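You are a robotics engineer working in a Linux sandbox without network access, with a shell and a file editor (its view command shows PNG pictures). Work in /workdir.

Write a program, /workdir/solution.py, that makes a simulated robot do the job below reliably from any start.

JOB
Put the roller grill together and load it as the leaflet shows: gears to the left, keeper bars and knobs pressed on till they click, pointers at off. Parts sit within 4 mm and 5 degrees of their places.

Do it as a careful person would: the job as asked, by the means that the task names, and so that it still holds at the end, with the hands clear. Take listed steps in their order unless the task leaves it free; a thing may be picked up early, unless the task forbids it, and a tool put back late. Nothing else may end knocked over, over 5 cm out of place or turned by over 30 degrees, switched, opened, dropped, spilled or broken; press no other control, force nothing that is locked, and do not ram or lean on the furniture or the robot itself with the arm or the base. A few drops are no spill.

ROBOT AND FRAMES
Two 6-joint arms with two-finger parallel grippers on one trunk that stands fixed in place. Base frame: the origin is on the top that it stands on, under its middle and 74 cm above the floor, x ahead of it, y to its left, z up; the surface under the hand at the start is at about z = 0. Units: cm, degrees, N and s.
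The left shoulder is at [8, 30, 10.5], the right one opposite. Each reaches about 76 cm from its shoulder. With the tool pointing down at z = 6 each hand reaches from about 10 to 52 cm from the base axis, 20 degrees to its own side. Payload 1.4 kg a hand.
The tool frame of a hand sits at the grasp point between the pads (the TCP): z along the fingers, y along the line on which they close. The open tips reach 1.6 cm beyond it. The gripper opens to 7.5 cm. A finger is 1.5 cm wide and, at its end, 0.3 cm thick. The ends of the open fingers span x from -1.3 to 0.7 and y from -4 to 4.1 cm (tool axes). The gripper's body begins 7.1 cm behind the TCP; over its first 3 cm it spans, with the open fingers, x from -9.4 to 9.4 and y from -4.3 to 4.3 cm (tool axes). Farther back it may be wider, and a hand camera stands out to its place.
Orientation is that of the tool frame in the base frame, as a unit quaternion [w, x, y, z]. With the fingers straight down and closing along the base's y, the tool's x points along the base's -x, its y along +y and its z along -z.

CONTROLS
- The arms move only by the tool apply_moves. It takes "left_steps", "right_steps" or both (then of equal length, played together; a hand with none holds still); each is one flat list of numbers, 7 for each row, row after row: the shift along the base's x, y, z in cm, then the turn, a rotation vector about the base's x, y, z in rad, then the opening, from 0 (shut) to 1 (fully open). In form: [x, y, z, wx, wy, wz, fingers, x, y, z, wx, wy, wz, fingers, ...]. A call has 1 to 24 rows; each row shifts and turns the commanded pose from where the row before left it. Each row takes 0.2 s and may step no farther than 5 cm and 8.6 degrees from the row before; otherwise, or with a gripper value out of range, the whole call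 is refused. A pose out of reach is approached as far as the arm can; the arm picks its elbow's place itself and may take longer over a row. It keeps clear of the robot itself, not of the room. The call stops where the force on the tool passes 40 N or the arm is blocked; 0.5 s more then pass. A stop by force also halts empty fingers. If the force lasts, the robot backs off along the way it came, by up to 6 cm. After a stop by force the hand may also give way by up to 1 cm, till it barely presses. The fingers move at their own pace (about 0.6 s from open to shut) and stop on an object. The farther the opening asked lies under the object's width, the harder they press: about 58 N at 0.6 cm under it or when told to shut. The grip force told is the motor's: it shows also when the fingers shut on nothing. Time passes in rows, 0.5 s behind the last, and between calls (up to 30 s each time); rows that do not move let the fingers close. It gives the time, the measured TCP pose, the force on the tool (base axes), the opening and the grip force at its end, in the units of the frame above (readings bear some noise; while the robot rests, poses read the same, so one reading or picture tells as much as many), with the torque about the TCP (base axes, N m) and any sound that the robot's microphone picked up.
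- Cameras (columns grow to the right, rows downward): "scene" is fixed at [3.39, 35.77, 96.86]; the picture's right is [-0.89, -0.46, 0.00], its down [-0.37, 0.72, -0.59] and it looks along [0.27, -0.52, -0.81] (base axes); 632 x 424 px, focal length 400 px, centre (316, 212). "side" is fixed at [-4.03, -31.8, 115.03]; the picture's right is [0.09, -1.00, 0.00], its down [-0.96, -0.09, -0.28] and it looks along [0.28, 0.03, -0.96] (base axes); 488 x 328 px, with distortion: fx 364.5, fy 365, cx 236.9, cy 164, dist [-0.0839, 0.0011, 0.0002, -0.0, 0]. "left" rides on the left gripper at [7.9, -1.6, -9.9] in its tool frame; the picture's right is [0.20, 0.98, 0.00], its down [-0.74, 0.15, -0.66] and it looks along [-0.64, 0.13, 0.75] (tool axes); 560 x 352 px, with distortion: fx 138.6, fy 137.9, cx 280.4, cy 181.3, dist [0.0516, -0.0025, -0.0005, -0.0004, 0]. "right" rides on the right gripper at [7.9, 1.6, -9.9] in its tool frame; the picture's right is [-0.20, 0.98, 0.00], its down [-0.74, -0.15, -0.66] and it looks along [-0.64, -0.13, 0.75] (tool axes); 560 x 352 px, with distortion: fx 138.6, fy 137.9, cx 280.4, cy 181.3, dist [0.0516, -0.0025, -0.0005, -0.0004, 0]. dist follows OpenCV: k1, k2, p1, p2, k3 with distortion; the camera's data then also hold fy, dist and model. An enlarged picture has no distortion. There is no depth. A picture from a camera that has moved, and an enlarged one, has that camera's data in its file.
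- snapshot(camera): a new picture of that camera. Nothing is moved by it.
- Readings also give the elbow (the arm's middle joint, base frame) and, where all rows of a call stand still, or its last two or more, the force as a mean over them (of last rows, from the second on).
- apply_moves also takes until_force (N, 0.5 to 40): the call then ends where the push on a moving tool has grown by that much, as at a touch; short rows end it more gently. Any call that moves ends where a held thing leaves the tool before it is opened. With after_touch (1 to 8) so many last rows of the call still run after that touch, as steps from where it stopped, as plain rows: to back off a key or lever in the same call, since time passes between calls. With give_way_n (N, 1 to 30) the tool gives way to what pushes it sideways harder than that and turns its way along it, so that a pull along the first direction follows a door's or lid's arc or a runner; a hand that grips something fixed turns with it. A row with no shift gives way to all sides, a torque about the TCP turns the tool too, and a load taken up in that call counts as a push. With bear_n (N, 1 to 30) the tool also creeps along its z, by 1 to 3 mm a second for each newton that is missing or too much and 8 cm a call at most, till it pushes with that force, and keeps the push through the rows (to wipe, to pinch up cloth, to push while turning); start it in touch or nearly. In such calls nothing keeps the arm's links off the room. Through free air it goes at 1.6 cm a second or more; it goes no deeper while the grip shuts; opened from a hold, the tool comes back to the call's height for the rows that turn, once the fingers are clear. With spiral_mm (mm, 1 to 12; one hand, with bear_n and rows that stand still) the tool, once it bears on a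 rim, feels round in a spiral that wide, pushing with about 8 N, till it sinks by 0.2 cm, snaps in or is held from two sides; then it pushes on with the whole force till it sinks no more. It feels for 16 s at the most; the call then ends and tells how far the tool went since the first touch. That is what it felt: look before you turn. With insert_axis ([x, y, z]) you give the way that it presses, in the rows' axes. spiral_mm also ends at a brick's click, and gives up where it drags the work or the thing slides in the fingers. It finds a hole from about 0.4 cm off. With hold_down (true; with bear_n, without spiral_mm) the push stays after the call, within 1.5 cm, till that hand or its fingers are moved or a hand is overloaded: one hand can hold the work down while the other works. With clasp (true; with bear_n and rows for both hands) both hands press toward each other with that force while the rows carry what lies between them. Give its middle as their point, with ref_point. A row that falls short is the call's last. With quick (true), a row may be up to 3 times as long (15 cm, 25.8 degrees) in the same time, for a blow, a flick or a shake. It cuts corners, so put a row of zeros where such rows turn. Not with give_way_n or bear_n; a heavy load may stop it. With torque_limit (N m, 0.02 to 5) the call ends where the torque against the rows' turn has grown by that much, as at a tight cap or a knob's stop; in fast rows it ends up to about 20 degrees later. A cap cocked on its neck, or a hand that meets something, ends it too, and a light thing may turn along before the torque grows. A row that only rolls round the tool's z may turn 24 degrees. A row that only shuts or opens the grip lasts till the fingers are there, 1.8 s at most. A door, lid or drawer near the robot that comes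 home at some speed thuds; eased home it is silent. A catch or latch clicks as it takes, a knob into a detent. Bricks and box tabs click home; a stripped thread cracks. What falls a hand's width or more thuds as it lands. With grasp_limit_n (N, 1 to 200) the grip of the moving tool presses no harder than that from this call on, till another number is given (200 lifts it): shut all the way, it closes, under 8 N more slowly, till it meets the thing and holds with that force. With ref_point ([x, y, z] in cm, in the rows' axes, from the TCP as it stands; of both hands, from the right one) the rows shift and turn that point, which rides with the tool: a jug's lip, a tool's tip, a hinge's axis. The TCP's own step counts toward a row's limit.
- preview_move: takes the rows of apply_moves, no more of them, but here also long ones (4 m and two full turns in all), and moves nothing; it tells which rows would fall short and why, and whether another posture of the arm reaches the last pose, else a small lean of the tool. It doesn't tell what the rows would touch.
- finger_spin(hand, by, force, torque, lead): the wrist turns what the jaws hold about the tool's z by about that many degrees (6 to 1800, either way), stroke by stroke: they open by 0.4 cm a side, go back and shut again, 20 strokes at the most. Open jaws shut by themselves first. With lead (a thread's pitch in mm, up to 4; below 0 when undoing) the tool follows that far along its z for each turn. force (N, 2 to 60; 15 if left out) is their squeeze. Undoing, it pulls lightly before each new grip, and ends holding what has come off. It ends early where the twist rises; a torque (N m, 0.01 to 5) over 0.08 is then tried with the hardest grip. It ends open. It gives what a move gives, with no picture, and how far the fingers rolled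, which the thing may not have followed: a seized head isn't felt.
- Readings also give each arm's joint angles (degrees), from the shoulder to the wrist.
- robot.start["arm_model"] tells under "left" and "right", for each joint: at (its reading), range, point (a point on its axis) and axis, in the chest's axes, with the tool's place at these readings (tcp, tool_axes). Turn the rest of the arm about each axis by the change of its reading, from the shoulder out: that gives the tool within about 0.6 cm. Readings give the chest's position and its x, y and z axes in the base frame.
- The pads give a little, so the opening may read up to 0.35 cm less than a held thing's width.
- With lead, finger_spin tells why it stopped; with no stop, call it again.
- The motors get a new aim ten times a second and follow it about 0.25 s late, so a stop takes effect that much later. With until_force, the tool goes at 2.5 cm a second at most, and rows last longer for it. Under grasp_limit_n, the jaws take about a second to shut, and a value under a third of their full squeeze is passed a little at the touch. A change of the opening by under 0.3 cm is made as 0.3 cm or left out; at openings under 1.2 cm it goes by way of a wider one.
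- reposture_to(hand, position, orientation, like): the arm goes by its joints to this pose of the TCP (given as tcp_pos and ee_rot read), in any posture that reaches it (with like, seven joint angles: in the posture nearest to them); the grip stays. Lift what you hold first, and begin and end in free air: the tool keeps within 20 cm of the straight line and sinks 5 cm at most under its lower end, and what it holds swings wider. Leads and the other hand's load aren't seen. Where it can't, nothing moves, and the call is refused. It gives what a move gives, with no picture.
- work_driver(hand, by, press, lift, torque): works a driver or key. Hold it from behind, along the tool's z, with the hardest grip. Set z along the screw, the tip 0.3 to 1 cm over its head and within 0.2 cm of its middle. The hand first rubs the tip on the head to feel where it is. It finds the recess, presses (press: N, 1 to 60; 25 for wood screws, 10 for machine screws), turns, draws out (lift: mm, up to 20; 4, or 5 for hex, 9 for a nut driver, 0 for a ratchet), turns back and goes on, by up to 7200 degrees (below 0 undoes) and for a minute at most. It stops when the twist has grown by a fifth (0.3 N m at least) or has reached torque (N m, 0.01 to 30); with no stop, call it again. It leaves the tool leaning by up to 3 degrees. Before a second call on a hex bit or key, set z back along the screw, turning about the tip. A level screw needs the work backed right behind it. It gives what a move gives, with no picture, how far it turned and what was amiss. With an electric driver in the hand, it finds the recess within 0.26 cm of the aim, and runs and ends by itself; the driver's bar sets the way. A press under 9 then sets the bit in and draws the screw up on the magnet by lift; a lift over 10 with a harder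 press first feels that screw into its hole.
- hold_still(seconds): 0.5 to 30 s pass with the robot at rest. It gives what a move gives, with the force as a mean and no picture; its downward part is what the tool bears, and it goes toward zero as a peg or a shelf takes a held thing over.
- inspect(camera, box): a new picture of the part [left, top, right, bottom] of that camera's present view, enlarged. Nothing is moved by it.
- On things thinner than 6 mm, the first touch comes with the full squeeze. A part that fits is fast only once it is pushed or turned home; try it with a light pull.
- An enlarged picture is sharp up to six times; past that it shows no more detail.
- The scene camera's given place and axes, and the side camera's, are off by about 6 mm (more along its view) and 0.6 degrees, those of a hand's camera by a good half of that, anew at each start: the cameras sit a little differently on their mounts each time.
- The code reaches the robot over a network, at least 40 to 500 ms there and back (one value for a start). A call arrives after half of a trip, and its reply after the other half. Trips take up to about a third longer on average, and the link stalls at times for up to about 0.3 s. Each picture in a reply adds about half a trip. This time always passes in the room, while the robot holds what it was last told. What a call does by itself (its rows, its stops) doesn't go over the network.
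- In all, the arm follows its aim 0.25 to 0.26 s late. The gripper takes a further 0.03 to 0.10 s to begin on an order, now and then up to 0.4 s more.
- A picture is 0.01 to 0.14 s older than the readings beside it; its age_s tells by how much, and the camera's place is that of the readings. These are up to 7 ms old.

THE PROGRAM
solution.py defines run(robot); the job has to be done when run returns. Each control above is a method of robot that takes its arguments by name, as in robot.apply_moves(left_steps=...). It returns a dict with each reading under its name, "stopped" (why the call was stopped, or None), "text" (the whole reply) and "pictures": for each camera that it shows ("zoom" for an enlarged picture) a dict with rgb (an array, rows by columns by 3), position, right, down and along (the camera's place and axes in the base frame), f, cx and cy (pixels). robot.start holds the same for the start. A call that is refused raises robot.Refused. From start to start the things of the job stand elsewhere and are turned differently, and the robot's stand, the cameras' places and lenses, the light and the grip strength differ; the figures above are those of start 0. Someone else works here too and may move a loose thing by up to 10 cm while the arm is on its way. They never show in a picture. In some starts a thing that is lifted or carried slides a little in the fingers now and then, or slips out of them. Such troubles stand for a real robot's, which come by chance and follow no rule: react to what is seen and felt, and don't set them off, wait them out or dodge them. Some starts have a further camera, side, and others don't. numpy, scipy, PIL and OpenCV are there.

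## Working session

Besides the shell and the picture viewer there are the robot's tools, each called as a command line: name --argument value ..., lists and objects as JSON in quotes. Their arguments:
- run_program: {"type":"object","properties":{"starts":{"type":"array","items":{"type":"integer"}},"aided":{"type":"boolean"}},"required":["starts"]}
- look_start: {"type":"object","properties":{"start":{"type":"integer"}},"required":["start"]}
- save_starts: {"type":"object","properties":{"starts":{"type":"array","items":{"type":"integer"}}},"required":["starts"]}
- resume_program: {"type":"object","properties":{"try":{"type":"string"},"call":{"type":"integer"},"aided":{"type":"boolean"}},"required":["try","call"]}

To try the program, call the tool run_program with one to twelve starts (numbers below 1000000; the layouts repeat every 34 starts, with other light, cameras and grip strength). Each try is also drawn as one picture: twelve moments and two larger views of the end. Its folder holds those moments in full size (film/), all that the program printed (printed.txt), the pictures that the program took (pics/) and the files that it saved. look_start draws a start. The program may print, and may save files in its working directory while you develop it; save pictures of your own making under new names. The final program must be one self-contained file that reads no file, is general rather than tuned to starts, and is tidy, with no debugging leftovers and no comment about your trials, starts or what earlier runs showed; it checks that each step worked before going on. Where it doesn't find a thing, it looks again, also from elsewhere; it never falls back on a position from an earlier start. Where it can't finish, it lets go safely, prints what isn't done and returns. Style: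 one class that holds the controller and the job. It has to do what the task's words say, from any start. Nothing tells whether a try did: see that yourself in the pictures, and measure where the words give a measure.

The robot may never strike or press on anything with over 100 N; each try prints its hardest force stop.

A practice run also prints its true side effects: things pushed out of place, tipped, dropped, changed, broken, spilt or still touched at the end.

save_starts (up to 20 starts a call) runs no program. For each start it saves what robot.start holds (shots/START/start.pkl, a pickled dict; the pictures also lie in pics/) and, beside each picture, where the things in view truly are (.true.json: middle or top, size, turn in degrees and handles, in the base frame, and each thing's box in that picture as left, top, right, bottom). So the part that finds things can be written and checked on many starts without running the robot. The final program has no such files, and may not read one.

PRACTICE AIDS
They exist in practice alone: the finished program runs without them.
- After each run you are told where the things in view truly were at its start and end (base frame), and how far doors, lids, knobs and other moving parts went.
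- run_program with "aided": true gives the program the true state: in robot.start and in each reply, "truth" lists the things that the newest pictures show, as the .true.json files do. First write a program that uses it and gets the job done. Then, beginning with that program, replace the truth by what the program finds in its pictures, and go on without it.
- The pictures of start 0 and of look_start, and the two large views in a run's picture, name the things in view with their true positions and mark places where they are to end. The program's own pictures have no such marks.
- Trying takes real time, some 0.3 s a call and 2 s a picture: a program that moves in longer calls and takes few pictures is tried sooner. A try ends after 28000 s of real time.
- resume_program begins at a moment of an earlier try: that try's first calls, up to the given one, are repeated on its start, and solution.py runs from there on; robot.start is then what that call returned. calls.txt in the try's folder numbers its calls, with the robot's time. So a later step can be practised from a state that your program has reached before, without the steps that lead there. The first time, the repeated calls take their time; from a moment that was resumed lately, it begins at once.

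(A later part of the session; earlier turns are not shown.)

```bash
cd /workdir; for s in 386 387; do echo == $s; grep -h "INJECT\|SETBACK\|STOP\|GIVEUP\|astray v\|NOTALL\|REVIEW" runs/052_start$s/log.txt | cut -c1-170 | head -30; cat runs/052_start$s/printed.txt | head; done
```

```text
== 386
[293] SETBACK in bring : the roller isn't where it was seen @ fetch approach sight_loose sight_loose
[321] INJECT roller in grill frame [-1.02 4.23 16.91 18.9 0.9 -0.1]
[325] SETBACK in mount : the roller slipped out of the fingers @ mount present send
[334] SETBACK in bring : the roller slipped out of the fingers @ 
[351] astray v76 [41 -4 0] [40.33 -4.26 10.52 5 5.2 -86.9]0.76 [38.11 25.24 2.99 -0.2 -0.1 -103.6]0.76 [41.57 24.29 3.9 -0.1 -0.1 -103.7]0.72
[475] REVIEW roller
[486] REVIEWED 0
[566] INJECT bratwurst in grill frame [6.36 1.79 18.28 0.1 0.1 157]
[570] SETBACK in mount : the bratwurst slipped out of the fingers @ mount present send
[575] SETBACK in bring : the bratwurst slipped out of the fingers @ 
[594] astray v133 [38 -11 0] [57.29 -28.54 1.31 0 -0.4 0.8]0.85
[636] astray v142 [38 -11 0] [57.29 -28.54 1.31 0 -0.4 0.8]0.85 [39.24 -11.2 10.28 -1.9 2 85.7]0.78
[643] SETBACK in bring : the bratwurst isn't where it was seen @ fetch grasp sight_loose sight_loose
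[660] astray v149 [39 -11 0] [56.87 -28.21 1.74 -0 3.7 0.2]0.88
[703] astray v158 [38 -11 0] [56.87 -28.21 1.74 -0 3.7 0.2]0.88 [55.57 -27.8 4.17 0 6.8 -0.5]0.84
[712] SETBACK in bring : the bratwurst isn't where it was seen @ fetch approach sight_loose sight_loose
[730] astray v165 [56 -29 0] [57.03 -28.66 1.22 0 -1.5 1.3]0.88
[788] astray v178 [38 -11 0] [57.03 -28.66 1.22 0 -1.5 1.3]0.88 [54.16 -27.11 4.57 0.1 6.5 -1.2]0.84
[814] SETBACK in mount : the grill isn't where it was seen @ mount present present sight_seat sight_seat sight_grill
[850] SETBACK in bring : the bratwurst isn't where it was seen @ fetch approach sight_loose sight_loose
[868] astray v197 [57 -29 0]
[910] astray v206 [38 -11 0]
[910] SETBACK in bring : it can't be found @ fetch approach plan plan
[927] astray v211 [57 -29 0]
[974] astray v220 [38 -11 0]
[974] SETBACK in bring : it can't be found @ fetch approach plan plan
[991] astray v225 [57 -29 0]
[1050] astray v238 [38 -11 0]
[1050] SETBACK in bring : it can't be found @ fetch approach plan plan
[1067] astray v243 [57 -29 0]
gave up
== 387
[292] INJECT roller in grill frame [4.56 5.85 17.5 39.1 -3.9 -13.3]
[296] SETBACK in mount : the roller slipped out of the fingers @ mount present send
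[305] SETBACK in bring : the roller slipped out of the fingers @ 
[322] astray v66 [44 -16 0] [41.06 23.38 2.73 -0.7 -0.7 -91.6]0.76 [31.48 23.09 2.83 0 -0 88.4]0.69 [41.9 -14.05 10.07 -2.2 2.2 89.2]0.69
[331] SETBACK in bring : the roller isn't where it was seen @ fetch approach sight_loose sight_loose
[349] astray v73 [42 -14 0] [41.06 23.38 2.73 -0.7 -0.7 -91.6]0.76 [31.48 23.09 2.83 0 -0 88.4]0.69
[391] astray v82 [44 -16 0] [41.13 23.72 2.67 -0.6 -0.6 -91.7]0.82 [31.29 23.7 2.54 -0.3 -0.3 -91.8]0.81
[473] SETBACK in bring : it can't be found @ fetch approach plan plan
[496] astray v103 [41 24 0]
[545] astray v112 [44 -16 0]
[545] SETBACK in bring : it can't be found @ fetch approach plan plan
[565] astray v117 [41 24 0]
[608] astray v126 [44 -16 0]
[608] SETBACK in bring : it can't be found @ fetch approach plan plan
[630] astray v131 [41 24 0]
[682] astray v143 [44 -16 0] [50.36 -14.98 1.37 -0 -0 -92.6]0.76
[682] SETBACK in bring : no hand can get the roller to its place @ fetch approach plan plan
[726] astray v152 [44 -16 0] [50.36 -14.98 1.37 -0 -0 -92.6]0.68
[726] SETBACK in bring : no hand can get the roller to its place @ fetch approach plan plan
[726] GIVEUP
gave up
```

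```bash
cd /workdir; cat src/a_head.py src/b_shapes.py
```

```text
"""Puts the roller grill together and loads it: pan, rollers, keeper bars, knobs, bratwursts.

Lengths are in cm, angles in radians, and poses are 4 x 4 matrices (or stacks of them).
The grill's frame has x to its right, y to its back and z up, with the origin under its middle.
"""
import contextlib
import functools
import itertools
import re
from types import SimpleNamespace as Record

import cv2
import numpy as np
from scipy import ndimage
from scipy.linalg import block_diag
from scipy.spatial import ConvexHull
from scipy.spatial.transform import Rotation

# ---------------------------------------------------------------- geometry

X, Y, Z = np.eye(3)
DEGREE = np.pi / 180
BRIGHT, DARK, ANY = (0.58, 0.58, 0.58), (-0.58, -0.58, -0.58), (0, 0, 0)
REDDISH, WOODEN = (0.9, -0.45, -0.45), (0.8, 0.1, -0.9)


def length(vectors):
    return np.sqrt(np.einsum("...i,...i", vectors, vectors))


def unit(vectors):
    return vectors / np.maximum(length(vectors), 1e-9)[..., None]


def turn(vectors):
    """The rotation matrices of rotation vectors."""
    vectors = np.asarray(vectors, float)
    share = length(vectors)[..., None, None] / np.pi
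    cross = vectors[..., [[0, 2, 1], [2, 0, 0], [1, 0, 0]]] * [[0, -1, 1], [1, 0, -1], [-1, 1, 0]]
    return np.eye(3) + np.sinc(share) * cross + np.sinc(share / 2) ** 2 / 2 * (cross @ cross)


def frame(positions, matrices):
    result = np.zeros(np.broadcast_shapes(np.shape(positions)[:-1], np.shape(matrices)[:-2]) + (4, 4))
    result[..., :3, :3], result[..., :3, 3], result[..., 3, 3] = matrices, positions, 1
    return result


def pose(positions=(0, 0, 0), vectors=(0, 0, 0)):
    return frame(positions, turn(vectors))


def spins(axis, angles):
    return pose(vectors=np.multiply.outer(angles, axis))


def inverse(poses):
    return frame(-(poses[..., None, :3, 3] @ poses[..., :3, :3])[..., 0, :], np.swapaxes(poses[..., :3, :3], -1, -2))


def carry(poses, points):
    moved = np.atleast_2d(points) @ np.swapaxes(poses[..., :3, :3], -1, -2) + poses[..., None, :3, 3]
    return moved if np.ndim(points) > 1 else moved[..., 0, :]


def twist(poses):
    """Position and rotation vector of poses, as six numbers each."""
    return np.concatenate([poses[..., :3, 3], Rotation.from_matrix(poses[..., :3, :3]).as_rotvec()], axis=-1)


def untwist(numbers):
    return pose(numbers[..., :3], numbers[..., 3:])


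def heading(poses):
    return np.arctan2(poses[..., 1, 0], poses[..., 0, 0])


def box(xs, ys, zs):
    return np.array(list(itertools.product(xs, ys, zs)), float)


def lathe(profile, axis=2, at=(0, 0, 0), sides=24):
    """Points of a body of revolution; the profile lists (place along the axis, radius)."""
    angles = (np.arange(sides) + 0.5) * 2 * np.pi / sides
    points = [(radius * np.cos(a), radius * np.sin(a), along) for along, radius in profile for a in angles]
    return np.roll(points, axis + 1, axis=1) + at


def rounded(xs, ys, zs, radius):
    """Points of a box with rounded edges."""
    ball = unit(np.array([d for d in itertools.product((-1, -0.41, 0, 0.41, 1), repeat=3) if max(map(abs, d)) == 1]))
    corners = box(*[(low + radius, high - radius) for low, high in (xs, ys, zs)])
    return (corners[:, None] + radius * ball).reshape(-1, 3)


def make_shape(solids, spacing=0.3):
    """A union of convex solids, each given as (points, tone): its faces and samples along its edges.

    The tone says how the solid's colour differs from what lies around it.
    """
    planes, rows, balls = [], [], []
    for points, tone in solids:
        hull = ConvexHull(points)
        planes.append(np.unique(hull.equations.round(4), axis=0))
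        middle = (points.min(0) + points.max(0)) / 2
        balls.append(np.r_[middle, length(points - middle).max()])
        for face, corner in itertools.product(range(len(hull.simplices)), range(3)):
            other = hull.neighbors[face, corner]
            first, second = hull.equations[[face, other], :3]
            if other < face or first @ second > 0.9995:
                continue
            a, b = points[np.delete(hull.simplices[face], corner)]
            count = int(length(b - a) / spacing) + 1
            rows += [np.hstack([a + (b - a) * (k + 0.5) / count, (b - a) / count, first, second, tone]) for k in range(count)]
    points, steps, first, second, tones = np.split(np.array(rows), 5, axis=1)
    return Record(planes=planes, balls=np.array(balls), points=points, steps=steps, first=first, second=second, tones=tones,
                  corners=box(*zip(points.min(0), points.max(0))))


def hidden(shape, eye, points, grow=-0.03):
    """Which points the shape hides from the eye; all in the shape's frame."""
    rays = points - eye
    centres = shape.balls[:, :3] - eye
    along = np.clip(unit(rays) @ centres.T, 0, length(rays)[:, None])
    passes = length(centres) ** 2 - 2 * along * (unit(rays) @ centres.T) + along ** 2 < (shape.balls[:, 3] + max(grow, 0)) ** 2
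    result = np.zeros(len(points), bool)
    for index in np.flatnonzero(passes.any(0)):
        planes, near = shape.planes[index], np.flatnonzero(passes[:, index] & ~result)
        outside = planes[:, :3] @ eye + planes[:, 3] - grow
        slope = rays[near] @ planes[:, :3].T
        crossing = -outside / np.where(np.abs(slope) < 1e-9, 1e-9, slope)
        enters = np.where(slope <= -1e-9, crossing, 0).max(1, initial=0)
        leaves = np.where(slope > -1e-9, crossing, 1).min(1, initial=1)
        result[near] = enters < leaves
    return result


def joined(shape, riders):
    """A shape with other shapes on it, each given as (shape, pose)."""
    parts = [(shape, np.eye(4)), *riders]
    turned = {name: np.vstack([getattr(part, name) @ place[:3, :3].T for part, place in parts]) for name in ("steps", "first", "second")}
    return Record(planes=[faces @ inverse(place) for part, place in parts for faces in part.planes],
                  balls=np.vstack([np.c_[carry(place, part.balls[:, :3]), part.balls[:, 3]] for part, place in parts]),
                  points=np.vstack([carry(place, part.points) for part, place in parts]),
                  tones=np.vstack([part.tones for part, _ in parts]), corners=shape.corners, **turned)


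def toneless(shape):
    """A shape as it shows against any background: only its bright marks keep their tone."""
    return Record(**{**vars(shape), "tones": shape.tones * (shape.tones == BRIGHT)})


def block(xs, ys, zs, radius=0.0):
    """A box with a rounded skin of this thickness, as an obstacle: its middle, half sizes and skin."""
    return np.r_[np.mean([xs, ys, zs], axis=1), np.ptp([xs, ys, zs], axis=1) / 2, radius]


def around(blocks):
    """The smallest block that holds all of these."""
    middles, halves = np.array(blocks)[:, :3], np.array(blocks)[:, 3:6] + np.array(blocks)[:, 6:]
    return block(*zip((middles - halves).min(0), (middles + halves).max(0)))


def distance(points, blocks):
    """How far points lie outside the nearest of these blocks; negative inside."""
    result = np.inf
    for item in blocks:
        a, b, c = (np.abs(points[..., k] - item[k]) - item[3 + k] for k in range(3))
        outside = np.sqrt(np.maximum(a, 0) ** 2 + np.maximum(b, 0) ** 2 + np.maximum(c, 0) ** 2)
        result = np.minimum(result, outside + np.minimum(np.maximum(np.maximum(a, b), c), 0) - item[6])
    return result


def beads(points, radius=0.0):
    """Balls of one radius at these points, which stand for a moving body in clearance checks."""
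    return np.c_[points, np.full(len(points), radius)]


# ---------------------------------------------------------------- the things of the job

FLOOR, WALL_TOP, PANEL_TOP, SLOT_FLOOR, PITCH, BAY_MIDDLE = 1.2, 10.0, 10.05, 7.36, 3.6, 3.8
WALLS = (-6.5, 14.1)
FULL_WIDTH = 7.5
SHAFTS = ((-11.0, 5.4), (-11.0, -4.2))


def grill_solids():
    solids = [(box((-14.8, 14.8), (-10.5, 10.5), (0.55, FLOOR)), ANY),
              (rounded((-14.8, -7.2), (-10.5, 10.5), (FLOOR, PANEL_TOP), 0.45), REDDISH),
              (box((-5.8, 13.4), (9.85, 10.5), (FLOOR, 4.95)), ANY)]
    for middle in WALLS:
        xs = (middle - 0.69, middle + 0.69)
        solids.append((box(xs, (-10.5, 10.5), (FLOOR, SLOT_FLOOR)), ANY))
        for k in range(-3, 3):
            foot = np.clip((k * PITCH + 0.45, (k + 1) * PITCH - 0.45), -10.3, 10.3)
            outer = np.abs(foot) > 10
            foot = np.where(outer, np.sign(foot) * 10.5, foot)
            top = np.where(outer, foot, foot + (0.28, -0.28))
            solids.append((np.vstack([box(xs, foot, (SLOT_FLOOR, WALL_TOP - 0.38)), box(xs, top, (WALL_TOP,))]), ANY))
        solids += [(lathe([(WALL_TOP, 0.3), (10.67, 0.3), (10.92, 0.18)], at=(middle, y, 0), sides=16), ANY) for y in (-9.3, 9.3)]
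    for x, y in SHAFTS:
        solids.append((lathe([(PANEL_TOP, 0.28), (11.08, 0.28)], at=(x, y, 0), sides=16), np.negative(REDDISH)))
        tick = box((1.88, 2.37), (-0.06, 0.06), (-0.001, 0.001))
        solids += [(carry(pose((x, y, PANEL_TOP), -Z * (k + 2) * np.pi / 4), tick), (0, 0.7, 0.7)) for k in range(7)]
    return solids


def pan_solids():
    corner = lathe([(-1.2, 0.5), (-1.08, 0.73), (-0.8, 0.9), (0.78, 0.9)])
    body = (box((-8.27, 8.27), (-7.7, 9.5), [0])[:, None] + corner).reshape(-1, 3)
    return [(body, ANY), (rounded((-2.2, 2.2), (-10.4, -8.6), (-1.15, 1.22), 0.3), DARK)]


def roller_solids():
    return [(lathe([(-8.6, 1.31), (9.15, 1.31), (9.3, 1.16)], 0), ANY), (lathe([(-9.3, 1.52), (-8.6, 1.52)], 0), DARK),
            (lathe([(-10.8, 0.34), (-9.3, 0.34)], 0, sides=16), ANY), (lathe([(9.3, 0.34), (10.8, 0.34)], 0, sides=16), ANY)]


def keeper_solids(roll=0.0):
    holes = [lathe([(z - 0.001, 0.44), (z + 0.001, 0.44)], at=(0, y, 0), sides=16) for y in (-9.3, 9.3) for z in (-0.69, 0.69)]
    return [(carry(spins(Y, roll), points), DARK) for points in [box((-0.8, 0.8), (-10.5, 10.5), (-0.69, 0.69))] + holes]


def knob_solids():
    return [(lathe([(-1, 1.55), (-0.5, 1.55), (0.72, 1.5), (0.84, 1.465), (0.93, 1.375), (0.965, 1.25)]), DARK),
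            (box((-0.125, 0.125), (-1.37, -0.17), (0.98, 0.99)), BRIGHT),
            (np.vstack([box((-0.125, 0.125), (-1.63, -radius), [z]) for z, radius in ((-0.84, 1.55), (0.76, 1.5))]), BRIGHT)]


def shows_pointer(knob, eye):
    """Whether a knob's pointer, on its top or at its side, shows well enough from an eye to tell its heading."""
    way = unit(carry(inverse(knob), eye[:3, 3]))
    return way[2] > 0.5 or way[1] < -0.55


def knob_grasps(pitches, cost, sink):
    """Grasps of a knob; the more they lean, the more it matters that the pointer faces the hand camera."""
    grasps = make_grasps((0, 0, 0), range(0, 360, 15), pitches, [(0, cost)], sink)
    return [(tool, cost + max(tool[1, 0] / length(tool[:2, 0]) + 0.5, 0) * (0.5 + 6 * length(tool[:2, 2]) ** 2)) for tool, cost in grasps]


def bratwurst_solids():
    caps = [(end * (5.6 + 1.1 * np.sin(a)), 1.07 * np.cos(a)) for end in (-1, 1) for a in np.radians([0, 20, 40, 60, 80])]
    return [(lathe(caps, 0), REDDISH)]


def finger_solids(width):
    """The two blades of a gripper that is open by this width, in its tool frame."""
    tip = box((-0.8, 0.7), (0.03, 0.28), (1.45,))
    neck = box((-2.4, 0.7), (0.04, 0.54), (-0.6,))
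    root = box((-6.5, 0.7), (0.36, 2.46), (-5.35,))
    return [((np.vstack(piece) + Y * width / 2) * (1, side, 1), DARK) for side in (-1, 1) for piece in ((tip, neck), (neck, root))]


def gripper_solids(width):
    body = [box((-9.4, 0.8), (-width / 2 - 2.7, width / 2 + 2.7), (-7.3, -5.35)), box((-9.4, 0.4), (-5.2, 5.2), (-10, -7.3)),
            lathe([(-22, 3), (-10, 3)], at=(-4.4, 0, 0), sides=8)]
    return finger_solids(width) + [(points, DARK) for points in body]


def along(axis, half, count):
    return np.linspace(-half, half, count)[:, None] * axis


def make_grasps(centre, yaws, pitches, offsets, sink):
    """Ways to hold a thing near a point, each as (tool pose in its frame, cost).

    The fingers close along y turned by a yaw and lean about that line by a pitch. Their tips reach sink below
    the centre. The offsets, each with its cost, move the grasp towards the hand camera's side.
    """
    grasps = []
    for yaw, pitch, (offset, cost) in itertools.product(np.radians(yaws), np.radians(pitches), offsets):
        tips = carry(spins(Y, np.pi - pitch), [(-0.8, 0, 1.5), (0.7, 0, 1.5), (-0.05, 0, 1.5)])
        shift = (-offset - tips[2, 0] / 2, 0, -sink - tips[:, 2].min())
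        grasps.append((pose(centre, yaw * Z) @ pose(shift, (np.pi - pitch) * Y), cost + (pitch / 0.7) ** 2))
    return grasps


def pan_wall_grasps():
    walls = (((-9.05, 0.9, 0), 90), ((9.05, 0.9, 0), 90), ((0, 10.3, 0), 0))
    return [grasp for centre, yaw in walls
            for grasp in make_grasps(centre, (yaw, yaw + 180), (-15, 0, 15, 30), [(0, 2), (4, 3), (-4, 3)], 0.55)]


def make_kind(name, solids, spacing, blocks, grasps=(), makeshifts=(), **more):
    """A kind of thing. Beside its shape, its grasps and the blocks that stand for it as an obstacle, it has:

    makeshifts: further grasps, which serve only to move it about on the table;
    height, raised, lean: how high its middle lies over the table, how much higher on a stand, and how unevenly;
    flips, round: the turns that leave it the same, and whether any turn about its x axis does;
    turns: the turns that are hard to tell apart from afar; sure: the score of a fit that shows it for sure;
    fallen: its shapes where it has fallen over; toned: whether its tone still tells it apart in a hand; balls: what stands for it there;
    width, gap, play: how wide it is between the fingers, and how much wider they open to take it and to let it go;
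    seats, stops: its places in the grill, and the offsets from them at which it is lined up on the way in;
    drop: how far over its seat it is let go; clicks: whether it is pressed home; slack: how far off its seat it may end.
    """
    usual = dict(height=0.0, raised=0.0, lean=0.01, flips=spins(Z, [0]), turns=spins(Z, [0]), round=False, sure=0.73,
                 fallen=[], toned=True, squeeze=200, gap=1.5, play=1.0, seats=[None], drop=0.0, clicks=False, slack=0.45)
    every = [*grasps, *makeshifts]
    return Record(name=name, shape=make_shape(solids, spacing), blocks=blocks, grasps=np.array([tool for tool, _ in every]),
                  costs=np.array([cost for _, cost in every]), barred=np.repeat([0, np.inf], [len(grasps), len(makeshifts)]),
                  **{**usual, **more})


PITCHES = (-30, -20, -10, 0, 8, 16, 24, 32, 39, 45)
BOTH_WAYS = spins(Z, [0, np.pi])
GRILL = make_kind(
    "grill", grill_solids(), 0.4,
    [block((-14.8, 14.8), (-10.5, 10.5), (0, FLOOR)), block((-14.8, -5.8), (-10.5, 10.5), (0, WALL_TOP)),
     block((13.4, 14.8), (-10.5, 10.5), (0, WALL_TOP)), block((-5.8, 13.4), (9.85, 10.5), (0, 5)),
     *[block((x, x), (y, y), (WALL_TOP, 10.8), 0.3) for x, y in (*SHAFTS, *itertools.product(WALLS, (-9.3, 9.3)))]])
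LEAFLET = make_kind(
    "leaflet", [(box((-21.2, 21.2), (0, 0.1), (0, 30)), BRIGHT)], 1.0,
    [block((-21.2, 21.2), (-0.3, 0.6), (0, 30)), block((-12, 12), (0, 16), (0, 30))])
REST = make_kind(
    "roller rest", [(box((-7.5, 7.5), (-12, 12), (-0.35, 0.35)), WOODEN)], 0.4,
    [block((-7.5, 7.5), (-12, 12), (-0.35, 0.35)), *[block((x - 0.7, x + 0.7), (-11.8, 11.8), (0, 2.45)) for x in (-6, 6)]],
    height=0.35, flips=BOTH_WAYS, sure=0.58)
BOARD = make_kind(
    "sausage board", [(box((-6, 6), (-9, 9), (-0.3, 0.3)), BRIGHT)], 0.4,
    [block((-6, 6), (-9, 9), (-0.3, 0.3)), *[block((x - 0.5, x + 0.5), (-9, 9), (0, 1.9)) for x in (-4, 4)]],
    height=0.3, flips=BOTH_WAYS, sure=0.58)
PAN = make_kind(
    "drip pan", pan_solids(), 0.4, [block((-9.15, 9.15), (-8.6, 10.4), (-1.2, 0.8)), block((-2.2, 2.2), (-10.4, -8.6), (-1.2, 1.2))],
    make_grasps((0, -9.43, 0), (0, 180), (-10, -5, 0, 5, 10, 20, 30, 40), [(0, 0), (1.2, 0.2), (-1.2, 0.2)], 0.6),
    pan_wall_grasps(), height=1.2, sure=0.75, width=2.0, play=1.6, drop=0.3, slack=0.3,
    balls=beads(np.vstack([box(np.linspace(-8.2, 8.2, 5), np.linspace(-7.6, 9.4, 5), [-0.2]), [(0, -9.5, 0)]]), 0.95),
    seats=pose([(BAY_MIDDLE, -0.93, FLOOR + 1.2)]), stops=[(0, -1.2, 9), (0, -1.2, 4.5), (0, -1.2, 0.7), (0, 0, 0.15)])
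ROLLER = make_kind(
    "roller", roller_solids(), 0.3, [block((-8.2, 8.4), (0, 0), (0, 0), 1.31)],
    make_grasps((0, 0, 0), (0, 180), PITCHES, [(2, 0), (3.5, 0.6), (0, 1.5)], 0.85),
    make_grasps((0, 0, 0), (0, 180), PITCHES[3:], [(6, 4), (-6, 4)], 0.85),
    height=1.4, raised=1.3, turns=BOTH_WAYS, round=True, sure=0.68, width=2.6, play=0.6,
    balls=np.vstack([beads(along(X, 7.9, 9), 1.31), beads(along(X, 10.5, 2), 0.35)]),
    seats=pose([(BAY_MIDDLE, k * PITCH, 7.7) for k in (2, 1, 0, -1, -2)]), stops=[(0, 0, 4.15)])
KEEPER = make_kind(
    "keeper bar", keeper_solids(), 0.3, [block((-0.8, 0.8), (-10.5, 10.5), (-0.7, 0.7))],
    make_grasps((0, 0, 0), (90, -90), PITCHES, [(2, 0), (4, 0.8), (0, 1.5)], 0.35),
    make_grasps((0, 0, 0), (90, -90), PITCHES[3:], [(7, 4), (-7, 4)], 0.35),
    height=0.7, flips=BOTH_WAYS, sure=0.74, width=1.6, clicks=True, fallen=[make_shape(keeper_solids(np.pi / 2))],
    balls=beads(along(Y, 9.9, 13), 0.7), seats=pose([(x, 0, WALL_TOP + 0.7) for x in WALLS]), stops=[(0, 0, 1.35)])
TIPPING = 52 * DEGREE
KEEPER_ON_EDGE = make_kind(
    KEEPER.name, keeper_solids(np.pi / 2 - TIPPING), 0.3, KEEPER.blocks, height=1.05, width=1.38, gap=0.4, drop=-0.5, balls=KEEPER.balls)
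KNOB = make_kind(
    "knob", knob_solids(), 0.15, [block((0, 0), (0, 0), (-0.6, -0.4), 1.57)],
    knob_grasps(PITCHES[2:], 0, 0.5),
    [(tool @ spins(X, roll * DEGREE), cost) for roll in (-20, -10, 10, 20) for tool, cost in knob_grasps(PITCHES[-2:], 4, 0.4)],
    height=1.0, turns=spins(Z, np.radians(range(0, 360, 20))), sure=0.7, toned=False, width=3.1, clicks=True,
    balls=beads(box((-0.4, 0.4), (-0.4, 0.4), [0]), 1.0), seats=pose([(x, y, PANEL_TOP + 0.96) for x, y in SHAFTS]),
    stops=[(0, 0, 1.25)])
BRATWURST = make_kind(
    "bratwurst", bratwurst_solids(), 0.3, [block((-5.6, 5.6), (0, 0), (0, 0), 1.1)],
    make_grasps((0, 0, 0), (0, 180), PITCHES, [(0, 0), (1.5, 0.8), (-1.5, 1), (3, 4), (-3, 4)], 0.55),
    height=1.1, raised=1.0, lean=0.05, flips=BOTH_WAYS, round=True, sure=0.77, toned=False, squeeze=4,
    width=2.2, gap=0.9, play=0.8, drop=0.35, slack=0.3,
    balls=beads(along(X, 5.6, 7), 1.1), seats=pose([(BAY_MIDDLE, k * PITCH, 9.3) for k in (1.5, 0.5, -0.5, -1.5)]), stops=[(0, 0, 1)])
PARTS = [PAN, ROLLER, KEEPER, KNOB, BRATWURST]
STANDS = [REST, BOARD]
RACKS = [(ROLLER, along(Y, 9.6, 5)), (BRATWURST, along(Y, 6.6, 4))]
FINGERS = make_kind("fingers", finger_solids(FULL_WIDTH), 0.3, [])
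FEET = [block((2, 10), (y - 10, y + 10), (0, 2)) for y in (-30, 30)]
ROOM = [block((75, 99), (-200, 200), (0, 200)), block((-3, -3), (0, 0), (0, 60), 6), block((0, 0), (0, 0), (0, 9), 5.7)]
CELLS = box(range(4, 68, 4), range(-80, 81, 4), [0])


def make_thing(kind, place, score=1.0):
    """A thing in the room, with the score of its latest sighting. Once it is in the grill, seat is its pose there."""
    return Record(kind=kind, pose=place, score=score, seat=None)


def bounds(kind, place, margin):
    """The corners of a box around a thing, with a margin at its sides."""
    return carry(place, kind.shape.corners + np.sign(kind.shape.corners) * (margin, margin, min(margin, 1)))


def gap_between(thing, other):
    """How far the middle line of a thing keeps from another thing."""
    return distance(carry(inverse(other.pose) @ thing.pose, thing.kind.balls[:, :3]), other.kind.blocks).min()


def overlap(first, second):
    """Whether two things would fill the same space."""
    if any(thing.kind.name in (REST.name, BOARD.name) for thing in (first, second)):
        return False
    return min(gap_between(first, second), gap_between(second, first)) < 0.6


def offset(kind, place, goal):
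    """The shift and the turn by which a thing misses a goal, as far as they make a difference."""
    return min((twist(inverse(goal) @ place @ flip) * (1, 1, 1, not kind.round, 1, 1) for flip in kind.flips),
               key=lambda numbers: abs(numbers[5]))


def flattened(place):
    return pose(place[:3, 3], heading(place) * Z)


def levelled(kind, place):
    """The pose without a round thing's idle turn about its own axis, or without a flat thing's slight, unreal tilt."""
    if kind.round:
        side = unit(np.cross(Z, place[:3, 0]))
        return frame(place[:3, 3], np.c_[place[:3, 0], side, np.cross(place[:3, 0], side)])
    return flattened(place) if place[2, 2] > np.cos(2.5 * DEGREE) else place


def alike(kind):
    """The turns that leave a thing looking the same."""
    return (kind.flips[:, None] @ spins(X, np.radians(range(-60, 61, 10) if kind.round else [0]))).reshape(-1, 4, 4)
```

```bash
cd /workdir; cat src/c_vision.py src/d_arm.py
```

```text
# ---------------------------------------------------------------- fitting shapes to pictures

SECTOR = 15 * DEGREE


def camera_pose(picture):
    axes = np.transpose([picture["right"], picture["down"], picture["along"]])
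    return frame(picture["position"], Rotation.from_matrix(axes).as_matrix())


def make_view(picture, eye):
    """An undistorted picture that was taken from the pose eye."""
    colours = picture["rgb"].astype(np.float32) + 25
    return Record(eye=eye, f=picture["f"], centre=np.array([picture["cx"], picture["cy"]]) - 0.5, colours=colours, screens=[],
                  blurred=functools.cache(lambda width: cv2.GaussianBlur(colours, (0, 0), width)))


def project(view, points):
    """The pixels of points in the camera's frame."""
    return view.centre + view.f * points[..., :2] / np.maximum(points[..., 2:], 1e-3)


def sample(image, pixels):
    pixels = pixels.astype(np.float32)
    return cv2.remap(image, pixels[..., 0], pixels[..., 1], cv2.INTER_LINEAR, borderMode=cv2.BORDER_REPLICATE)


def spread(shift, tilt, rise=None, swing=None):
    """The covariance of a pose with these standard deviations; along and about z they may differ."""
    return np.diag([shift, shift, shift if rise is None else rise, tilt, tilt, tilt if swing is None else swing]) ** 2


def spread_from(source, doubt):
    """The covariance that a doubt about the frame source amounts to in its parent frame."""
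    lever = np.cross(np.eye(3), source[:3, 3]) @ source[:3, :3]
    passing = np.block([[source[:3, :3], lever], [np.zeros((3, 3)), source[:3, :3]]])
    return passing @ doubt @ passing.T


def in_sight(view, points, screens):
    """Which of these points lie in the picture and behind none of the screens (shape, pose, growth)."""
    local = carry(inverse(view.eye), points)
    pixels = project(view, local)
    result = (local[:, 2] > 1.5) & (pixels > 3).all(1) & (pixels < np.subtract(view.colours.shape[1::-1], 4)).all(1)
    for shape, place, grow in screens:
        back = inverse(place)
        result[result] = ~hidden(shape, carry(back, view.eye[:3, 3]), carry(back, points[result]), grow)
    return result


def outline(shape, eye, most):
    """Up to so many of the shape's edge samples that show from an eye in its frame.

    Edges of a rare direction or tone tell the most, so they get more weight.
    """
    rays = eye - shape.points
    first, second = (rays * shape.first).sum(1) > 0, (rays * shape.second).sum(1) > 0
    rim = first != second
    chosen = np.flatnonzero(rim | (first & second & ((shape.first * shape.second).sum(1) < 0.75)))
    stride = int(len(chosen) / most) + 1
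    chosen = chosen[::stride]
    chosen = chosen[~hidden(shape, eye, shape.points[chosen])]
    steps, tones = shape.steps[chosen] * stride, shape.tones[chosen] * rim[chosen, None]
    groups = np.abs(steps).argmax(1) + 3 * tones.any(1)
    return Record(points=shape.points[chosen], steps=steps, tones=tones, outward=shape.first[chosen] + shape.second[chosen],
                  rarity=(np.bincount(groups, length(steps))[groups] + 2) ** -0.5)


def seen_outline(view, shape, place, screens, most):
    """The part of a shape's outline that the view shows, with its share of the whole."""
    line = outline(shape, carry(inverse(place), view.eye[:3, 3]), most)
    shown = in_sight(view, carry(place, line.points), [*view.screens, *screens])
    return Record(share=shown.sum() / max(len(shown), 1), **{name: values[shown] for name, values in vars(line).items()})


def find_edges(view, line, place, blur):
    """The picture's edges across each sample of an outline, and how a small move of the shape shifts the samples."""
    local = inverse(view.eye) @ place
    points = carry(local, line.points)
    pixels = project(view, points)
    along = 10 * (project(view, carry(local, line.points + line.steps / 10)) - pixels)
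    across = unit(along) @ [[0, 1], [-1, 0]]
    across[((project(view, carry(local, line.points + line.outward / 50)) - pixels) * across).sum(1) < 0] *= -1
    stride = max(1, round(blur / 1.5) / 2)
    offsets = stride * np.arange(-int(3 * blur / stride) - 3, int(3 * blur / stride) + 4)
    image = view.blurred(0.7 * stride)
    aside = unit(along) * np.clip(length(along) / 3, 0.5, 2.5)[:, None]
    profiles = sum(sample(image, (pixels + k * aside)[:, None] + across[:, None] * offsets[:, None]) for k in (-1, 0, 1))
    change = (profiles[:, :-2] - profiles[:, 2:]) / ndimage.uniform_filter1d(profiles.mean(2), 7, axis=1)[:, 1:-1, None]
    strength = np.where(line.tones.any(1)[:, None], np.maximum((change * line.tones[:, None]).sum(2), 0), length(change))
    before, here, after = strength[:, :-2], strength[:, 1:-1], strength[:, 2:]
    peaks = (here > before) & (here >= after)
    pull = (view.f / points[:, 2:] * np.c_[across, -(across * points[:, :2]).sum(1) / points[:, 2]]) @ local[:3, :3]
    return Record(offsets=offsets[2:-2] + peaks * stride / 2 * (before - after) / np.minimum(before - 2 * here + after, -1e-9),
                  weights=peaks * here ** 2 / (here ** 2 + 0.08 ** 2) * (0.3 + 0.7 * here / (here.max(1, keepdims=True) + 1e-9)),
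                  sizes=np.minimum(length(along) / 4 / stride, 1), slopes=np.c_[pull, np.cross(line.points, pull)])


def fit(view, shape, guess, doubt, screens=(), start=None):
    """Moves a shape from a guessed pose, which has this covariance, until its outline lies on the picture's edges.

    The score is the share of the visible outline that has found an edge.
    """
    place, prior = guess if start is None else start, np.linalg.inv(doubt)
    lever = length(shape.corners).max() / 2
    slack = np.sqrt(np.diag(doubt)[:3].max() + lever ** 2 * np.diag(doubt)[3:].max())
    blur = np.clip(view.f * slack / length(guess[:3, 3] - view.eye[:3, 3]), 2, 20)
    blurs = np.geomspace(blur, 1, int(2 * np.log(blur)) + 2)
    for count, blur in enumerate(blurs):
        if count == 0 or count == len(blurs) - 2:
            line = seen_outline(view, shape, place, screens, 400 if blur > 2 else 1500)
        if len(line.points) < 10:
            return Record(shape=shape, pose=guess, doubt=doubt, score=0.0, share=0.0)
        edges = find_edges(view, line, place, blur)
        strayed, step = twist(inverse(guess) @ place), np.zeros(6)
        for _ in range(6):
            near = edges.weights * np.exp(-0.5 * ((edges.offsets - (edges.slopes @ step)[:, None]) / blur) ** 2)
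            found = near.sum(1) / (near.sum(1) + 0.15)
            trusted = edges.slopes.T * found * edges.sizes / (2 * blur) ** 2
            knowledge = trusted @ edges.slopes + prior
            step = np.linalg.solve(knowledge, trusted @ ((near * edges.offsets).sum(1) / (near.sum(1) + 1e-9)) - prior @ strayed)
        place = place @ untwist(step)
    score = np.average(found, weights=edges.sizes * line.rarity)
    return Record(shape=shape, pose=place, doubt=np.linalg.inv(knowledge), score=score, share=line.share)


def best_of(fits):
    return max(fits, key=lambda found: found.score)


def edge_maps(view, middle, span, scale):
    """The view laid onto the level plane around a point, as a function that gives its edges of a tone and direction."""
    steps = (np.arange(int(span * scale) + 1) - span * scale / 2) / scale
    points = middle + np.dstack([*np.meshgrid(steps, steps), np.zeros((len(steps),) * 2)])
    pixels = project(view, carry(inverse(view.eye), points))
    blur = 0.5 * view.f / length(middle - view.eye[:3, 3]) / scale
    image = sample(view.blurred(blur), pixels)
    shown = in_sight(view, points[::3, ::3].reshape(-1, 3), view.screens).reshape(points[::3, ::3].shape[:2])
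    shown = cv2.resize(shown.astype(np.float32), image.shape[:2])
    slopes = [cv2.Sobel(image, -1, *order) / 4 / cv2.blur(image.mean(2), (5, 5))[..., None] for order in ((1, 0), (0, 1))]
    total = length(slopes[0]) ** 2 + length(slopes[1]) ** 2 + 1e-9

    @functools.cache
    def edges(tone, direction):
        change = -np.cos(direction * SECTOR) * slopes[0] - np.sin(direction * SECTOR) * slopes[1]
        strength = np.maximum(change @ tone, 0) if any(tone) else length(change)
        result = shown * strength ** 2 / (strength ** 2 + 0.12 ** 2) * (length(change) ** 2 / total) ** 4
        return cv2.GaussianBlur(cv2.dilate(result.astype(np.float32), np.ones((3, 3))), (0, 0), 0.8)

    return edges


def propose(view, kind, middle, reach):
    """Level poses at a point's height and near it, the likeliest first, at which the view has edges like a thing's outline."""
    size, top = length(kind.shape.corners[:, :2]).max(), kind.shape.corners[:, 2].max()
    scale, level, eye = min(4, 40 / size), middle + max(top - 1.5, 0) * Z, view.eye[:3, 3]
    border, side = int((size + 3) * scale), int(2 * reach * scale)
    edges = edge_maps(view, level, (side + 2 * border) / scale, scale)
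    yaws = np.linspace(0, 2 * np.pi / len(kind.flips), int(10 * size / len(kind.flips)), endpoint=False)
    scores = np.zeros((len(yaws), side, side), np.float32)
    for score, place in zip(scores, pose(middle, yaws[:, None] * Z)):
        line = outline(kind.shape, carry(inverse(place), eye), 70 * max(top, 2))
        rays = carry(place, np.array([line.points, line.points + line.steps, line.points + line.outward / 50])) - eye
        here, onward, outward = (eye + rays * (level[2] - eye[2]) / rays[..., 2:] - level) @ (1, 1j, 0)
        across = 1j * (onward - here) * np.sign(((outward - here) / (onward - here)).imag)
        weights = abs(across) * line.rarity * (line.points[:, 2] > top - 3.1) * (abs(here) * scale < border)
        corners = np.round(border + np.c_[here.real, here.imag] * scale).astype(int)
        directions = np.round(np.angle(across) / SECTOR).astype(int) % round(2 * np.pi / SECTOR)
        for weight, (column, row), direction, tone in zip(*(item.tolist() for item in (weights / weights.sum(), corners, directions, line.tones))):
            if weight:
                score += weight * edges(tuple(tone), direction)[row:row + side, column:column + side]
    window = (len(yaws) // 3, int(3 * scale), int(3 * scale))
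    peaks = np.argwhere((scores > 0.22) & (scores == ndimage.maximum_filter(scores, window, mode=("wrap", "nearest", "nearest"))))
    peaks = peaks[np.argsort(-scores[tuple(peaks.T)])]
    return pose(middle + (peaks[:, ::-1] - side / 2) * (1, 1, 0) / scale, yaws[peaks[:, :1]] * Z)


def spot_grill(view):
    """The two rough poses of the grill that go with the biggest red patch over the table, its control box."""
    xs, ys = np.meshgrid(np.arange(8, 62, 0.5), np.arange(-50, 50, 0.5))
    points = np.dstack([xs, ys, np.full(xs.shape, 8.5)])
    colours = np.log(sample(view.colours, project(view, carry(inverse(view.eye), points))))
    shown = in_sight(view, points.reshape(-1, 3), []).reshape(xs.shape)
    red, green, blue = np.moveaxis(colours - np.median(colours[shown], axis=0), -1, 0)
    patches = ndimage.label(ndimage.binary_opening(shown & (red - green > 0.25) & (red - green > 2.5 * (green - blue)), iterations=2))[0]
    sizes = np.bincount(patches.ravel(), patches.ravel() > 0)
    if sizes.max() < 250:
        return []
    centre, sides, angle = cv2.minAreaRect(points[patches == sizes.argmax(), :2].astype(np.float32))
    return [pose((*centre, 0), np.radians(angle + 90 * (sides[0] > sides[1]) + flip) * Z) @ pose(11 * X) for flip in (0, 180)]


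# ---------------------------------------------------------------- the arms

JOINTS = [0, 1, 3, 4, 5, 6]
STRAIGHT_AHEAD = np.array([0, 0, 90, 0, 90, 0]) * DEGREE
FRICTION = np.array([0.45, 1.3, 1.0, 1.2, 1.2, 0.9]) * DEGREE
LAGS = np.radians([[-0.4, -1.6, -1.2, -1.45, -1.05, -0.9], [0.4, 1.0, 0.9, 1.15, 1.05, 0.9]])
STIFFNESS = np.array([80, 80, 80, 10, 10, 10])
FINGER_BEADS = 48
ARM_DOUBT = spread(0.07, 0.003)
VIEW_DOUBT = spread(0.2, 0.006)
ARM_ERRORS = np.r_[np.array([1, 0.7, 0.7, 3, 2, 2]) * DEGREE, 0.3, 0.3, 0.4, [0.4 * DEGREE] * 3, 1, 1, 0.2]
GRIP_DOUBT = np.diag([0.4, 0.12, 0.3, 0.015, 0.05, 0.02]) ** 2


def make_arm(start, name):
    """An arm's model, with its angles counted from the posture that holds the hand straight ahead."""
    model = start["arm_model"][name]
    chest = frame(start["chest position"], np.transpose(start["chest axes"]))
    tool = chest @ frame(model["tcp"], Rotation.from_matrix(np.transpose(model["tool_axes"])).as_matrix())
    arm = Record(name=name, points=carry(chest, model["point"])[JOINTS], offsets=np.zeros(6), shift=np.zeros(3),
                 axes=unit(np.array(model["axis"])[JOINTS] @ chest[:3, :3].T))
    moves = links(arm, STRAIGHT_AHEAD - np.radians(model["at"])[JOINTS])
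    arm.points = np.array([carry(move, point) for move, point in zip(moves, arm.points)])
    arm.signs = np.sign([(move[:3, :3] @ axis).sum() for move, axis in zip(moves, arm.axes)])
    arm.axes = np.array([Z, Y, Y, Y, Z, X])
    arm.tool = moves[5] @ tool
    arm.wrist = np.r_[arm.points[4, :2], arm.points[5, 2]]
    arm.limits = np.sort((np.radians(model["range"])[JOINTS] - STRAIGHT_AHEAD[:, None]) * arm.signs[:, None]).T
    arm.limits[0, 2] = -58 * DEGREE
    arm.parked = arm.arrival = np.array([np.sign(arm.points[0, 1]) * 65, -8, 0, 65, 0, 0]) * DEGREE
    arm.mount = arm.given_mount = inverse(tool) @ camera_pose(start["pictures"][name])
    arm.lags, arm.opening, arm.load, arm.views = LAGS, FULL_WIDTH, None, []
    return arm


def links(arm, angles):
    """How each of the six links has moved at these joint angles."""
    turns = turn(angles[..., None] * arm.axes)
    hinges = frame(arm.points - (turns @ arm.points[..., None])[..., 0], turns)
    hinges[..., 0, :3, 3] += arm.shift
    return list(itertools.accumulate(np.moveaxis(hinges, -3, 0), np.matmul))


def tool_at(arm, angles):
    return links(arm, angles)[5] @ arm.tool


def angles_for(arm, tools):
    """The joint angles for tool poses, and how far they keep from the joints' ends (negative: out of reach)."""
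    moves = tools @ inverse(arm.tool)
    wrist = carry(moves, arm.wrist) - arm.points[0] - arm.shift
    swing = np.arctan2(wrist[..., 1], wrist[..., 0])
    rest = turn(-swing[..., None] * Z) @ moves[..., :3, :3]
    pitch = np.arctan2(-rest[..., 2, 0], rest[..., 0, 0])
    shoulder, upper, fore, hand = np.diff(np.vstack([arm.points[:4], arm.wrist]), axis=0) @ (1, 0, -1j)
    span = length(wrist[..., :2]) - 1j * wrist[..., 2] - shoulder - hand * np.exp(1j * pitch)
    cosine = (abs(span) ** 2 - abs(upper) ** 2 - abs(fore) ** 2) / (2 * abs(upper * fore))
    elbow = np.arccos(np.clip(cosine, -1, 1)) - np.angle(fore / upper)
    lean = np.angle(span / (upper + fore * np.exp(1j * elbow)))
    angles = np.stack([swing, lean, elbow, pitch - lean - elbow, np.arcsin(np.clip(rest[..., 1, 0], -1, 1)),
                       np.arctan2(-rest[..., 1, 2], rest[..., 1, 1])], axis=-1)
    return angles, room(arm, angles)


def room(arm, angles):
    """How far the joints keep from their ends. The elbow's room counts half, as an outstretched arm is unsteady."""
    readings = angles - arm.offsets
    return np.minimum((readings - arm.limits[0]) * (1, 1, 0.5, 1, 1, 1), arm.limits[1] - readings).min(-1)


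def strain(arm, angles):
    """The friction of each joint as a share of its usual one; that of the shoulder grows with the reach."""
    reach = length(carry(links(arm, angles)[2], arm.points[3])[:2] - arm.points[0, :2])
    return np.r_[1, 0.15 + reach / 32, np.ones(4)]


def hand_beads(arm, width):
    """The fingers, the gripper's body and its camera as balls in the tool frame."""
    levels = [(1.45, -0.8, 0.28, 3), (0.8, -1.3, 0.36, 3), (0.1, -1.85, 0.45, 3), (-0.6, -2.4, 0.54, 3),
              (-1.7, -3.35, 1.0, 4), (-2.9, -4.4, 1.47, 4), (-4.1, -5.4, 1.95, 4)]
    blade = np.vstack([box(np.linspace(back, 0.7, count), [width / 2 + thick], [z]) for z, back, thick, count in levels])
    body = [box(np.linspace(-8.2, -0.4, 4), np.linspace(-half, half, 4), [z]) for half, z in ((width / 2 + 1.5, -6.5), (4, -8.6))]
    camera = carry(arm.mount, -1.8 * Z)
    return np.vstack([beads(blade), beads(blade * (1, -1, 1)), beads(np.vstack(body), 1.3), beads([camera], 2.6),
                      beads(np.linspace(camera, (-4.4, 0, -13), 5)[1:-1], 1.2), beads([(-4.4, 0, -13)], 3.6)])


def link_beads(arm, moves):
    """Upper arm, forearm and wrist as balls, for links that have moved like this."""
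    upper, fore = np.linspace(*arm.points[1:3], 6)[1:], np.linspace(*arm.points[2:4], 6)[1:]
    return np.concatenate([carry(moves[1], upper), carry(moves[2], fore), carry(moves[3], [arm.wrist, arm.wrist + 6.5 * Z])], axis=-2), 4.5


def arm_blocks(arm):
    """An arm as an obstacle: its foot, its upper arm and the rest, each as (link, blocks)."""
    foot, shoulder, elbow, wrist = arm.points[:4]
    return [(0, [block(*np.transpose([foot - 6 * Z, foot + 4 * Z]), 5.9)]), (1, [block(*np.transpose([shoulder, elbow]), 5.3)]),
            (2, [block(*np.transpose([elbow, wrist]), 4.5)]),
            (5, [block(*np.transpose([arm.wrist + (0, -5, -12), arm.wrist + (17, 5, 4)]), 2)])]


def backed_off(tools, rise, upright=False):
    """Tool poses that are raised by so much: upright, or else drawn up and a little back in the plane of the fingers."""
    return pose(rise * (Z if upright else unit(Z - tools[..., 2:3, 1] * tools[..., :3, 1] - 0.6 * tools[..., :3, 2]))) @ tools


def leaned_back(arm, angles, rise):
    """The joint angles after the shoulder alone has raised the hand by so much."""
    return angles - np.eye(6)[1] * rise / max(length(tool_at(arm, angles)[:2, 3] - arm.points[0, :2]), 20)


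def rows_through(arm, aims):
    """The rows of apply_moves that lead an arm's command on through these joint readings."""
    tools = tool_at(arm, np.vstack([arm.aim, aims]))
    return np.c_[np.diff(tools[:, :3, 3], axis=0), twist(tools[1:] @ inverse(tools[:-1]))[:, 3:], np.full(len(aims), arm.opening / FULL_WIDTH)]


def eased(rows):
    """Shares of a way that begin and end gently, where the longest step is about 1 / rows of it."""
    count = int(1.5 * rows) + 2
    return (1 - np.cos(np.arange(1, count + 1) * np.pi / count)) / 2
```

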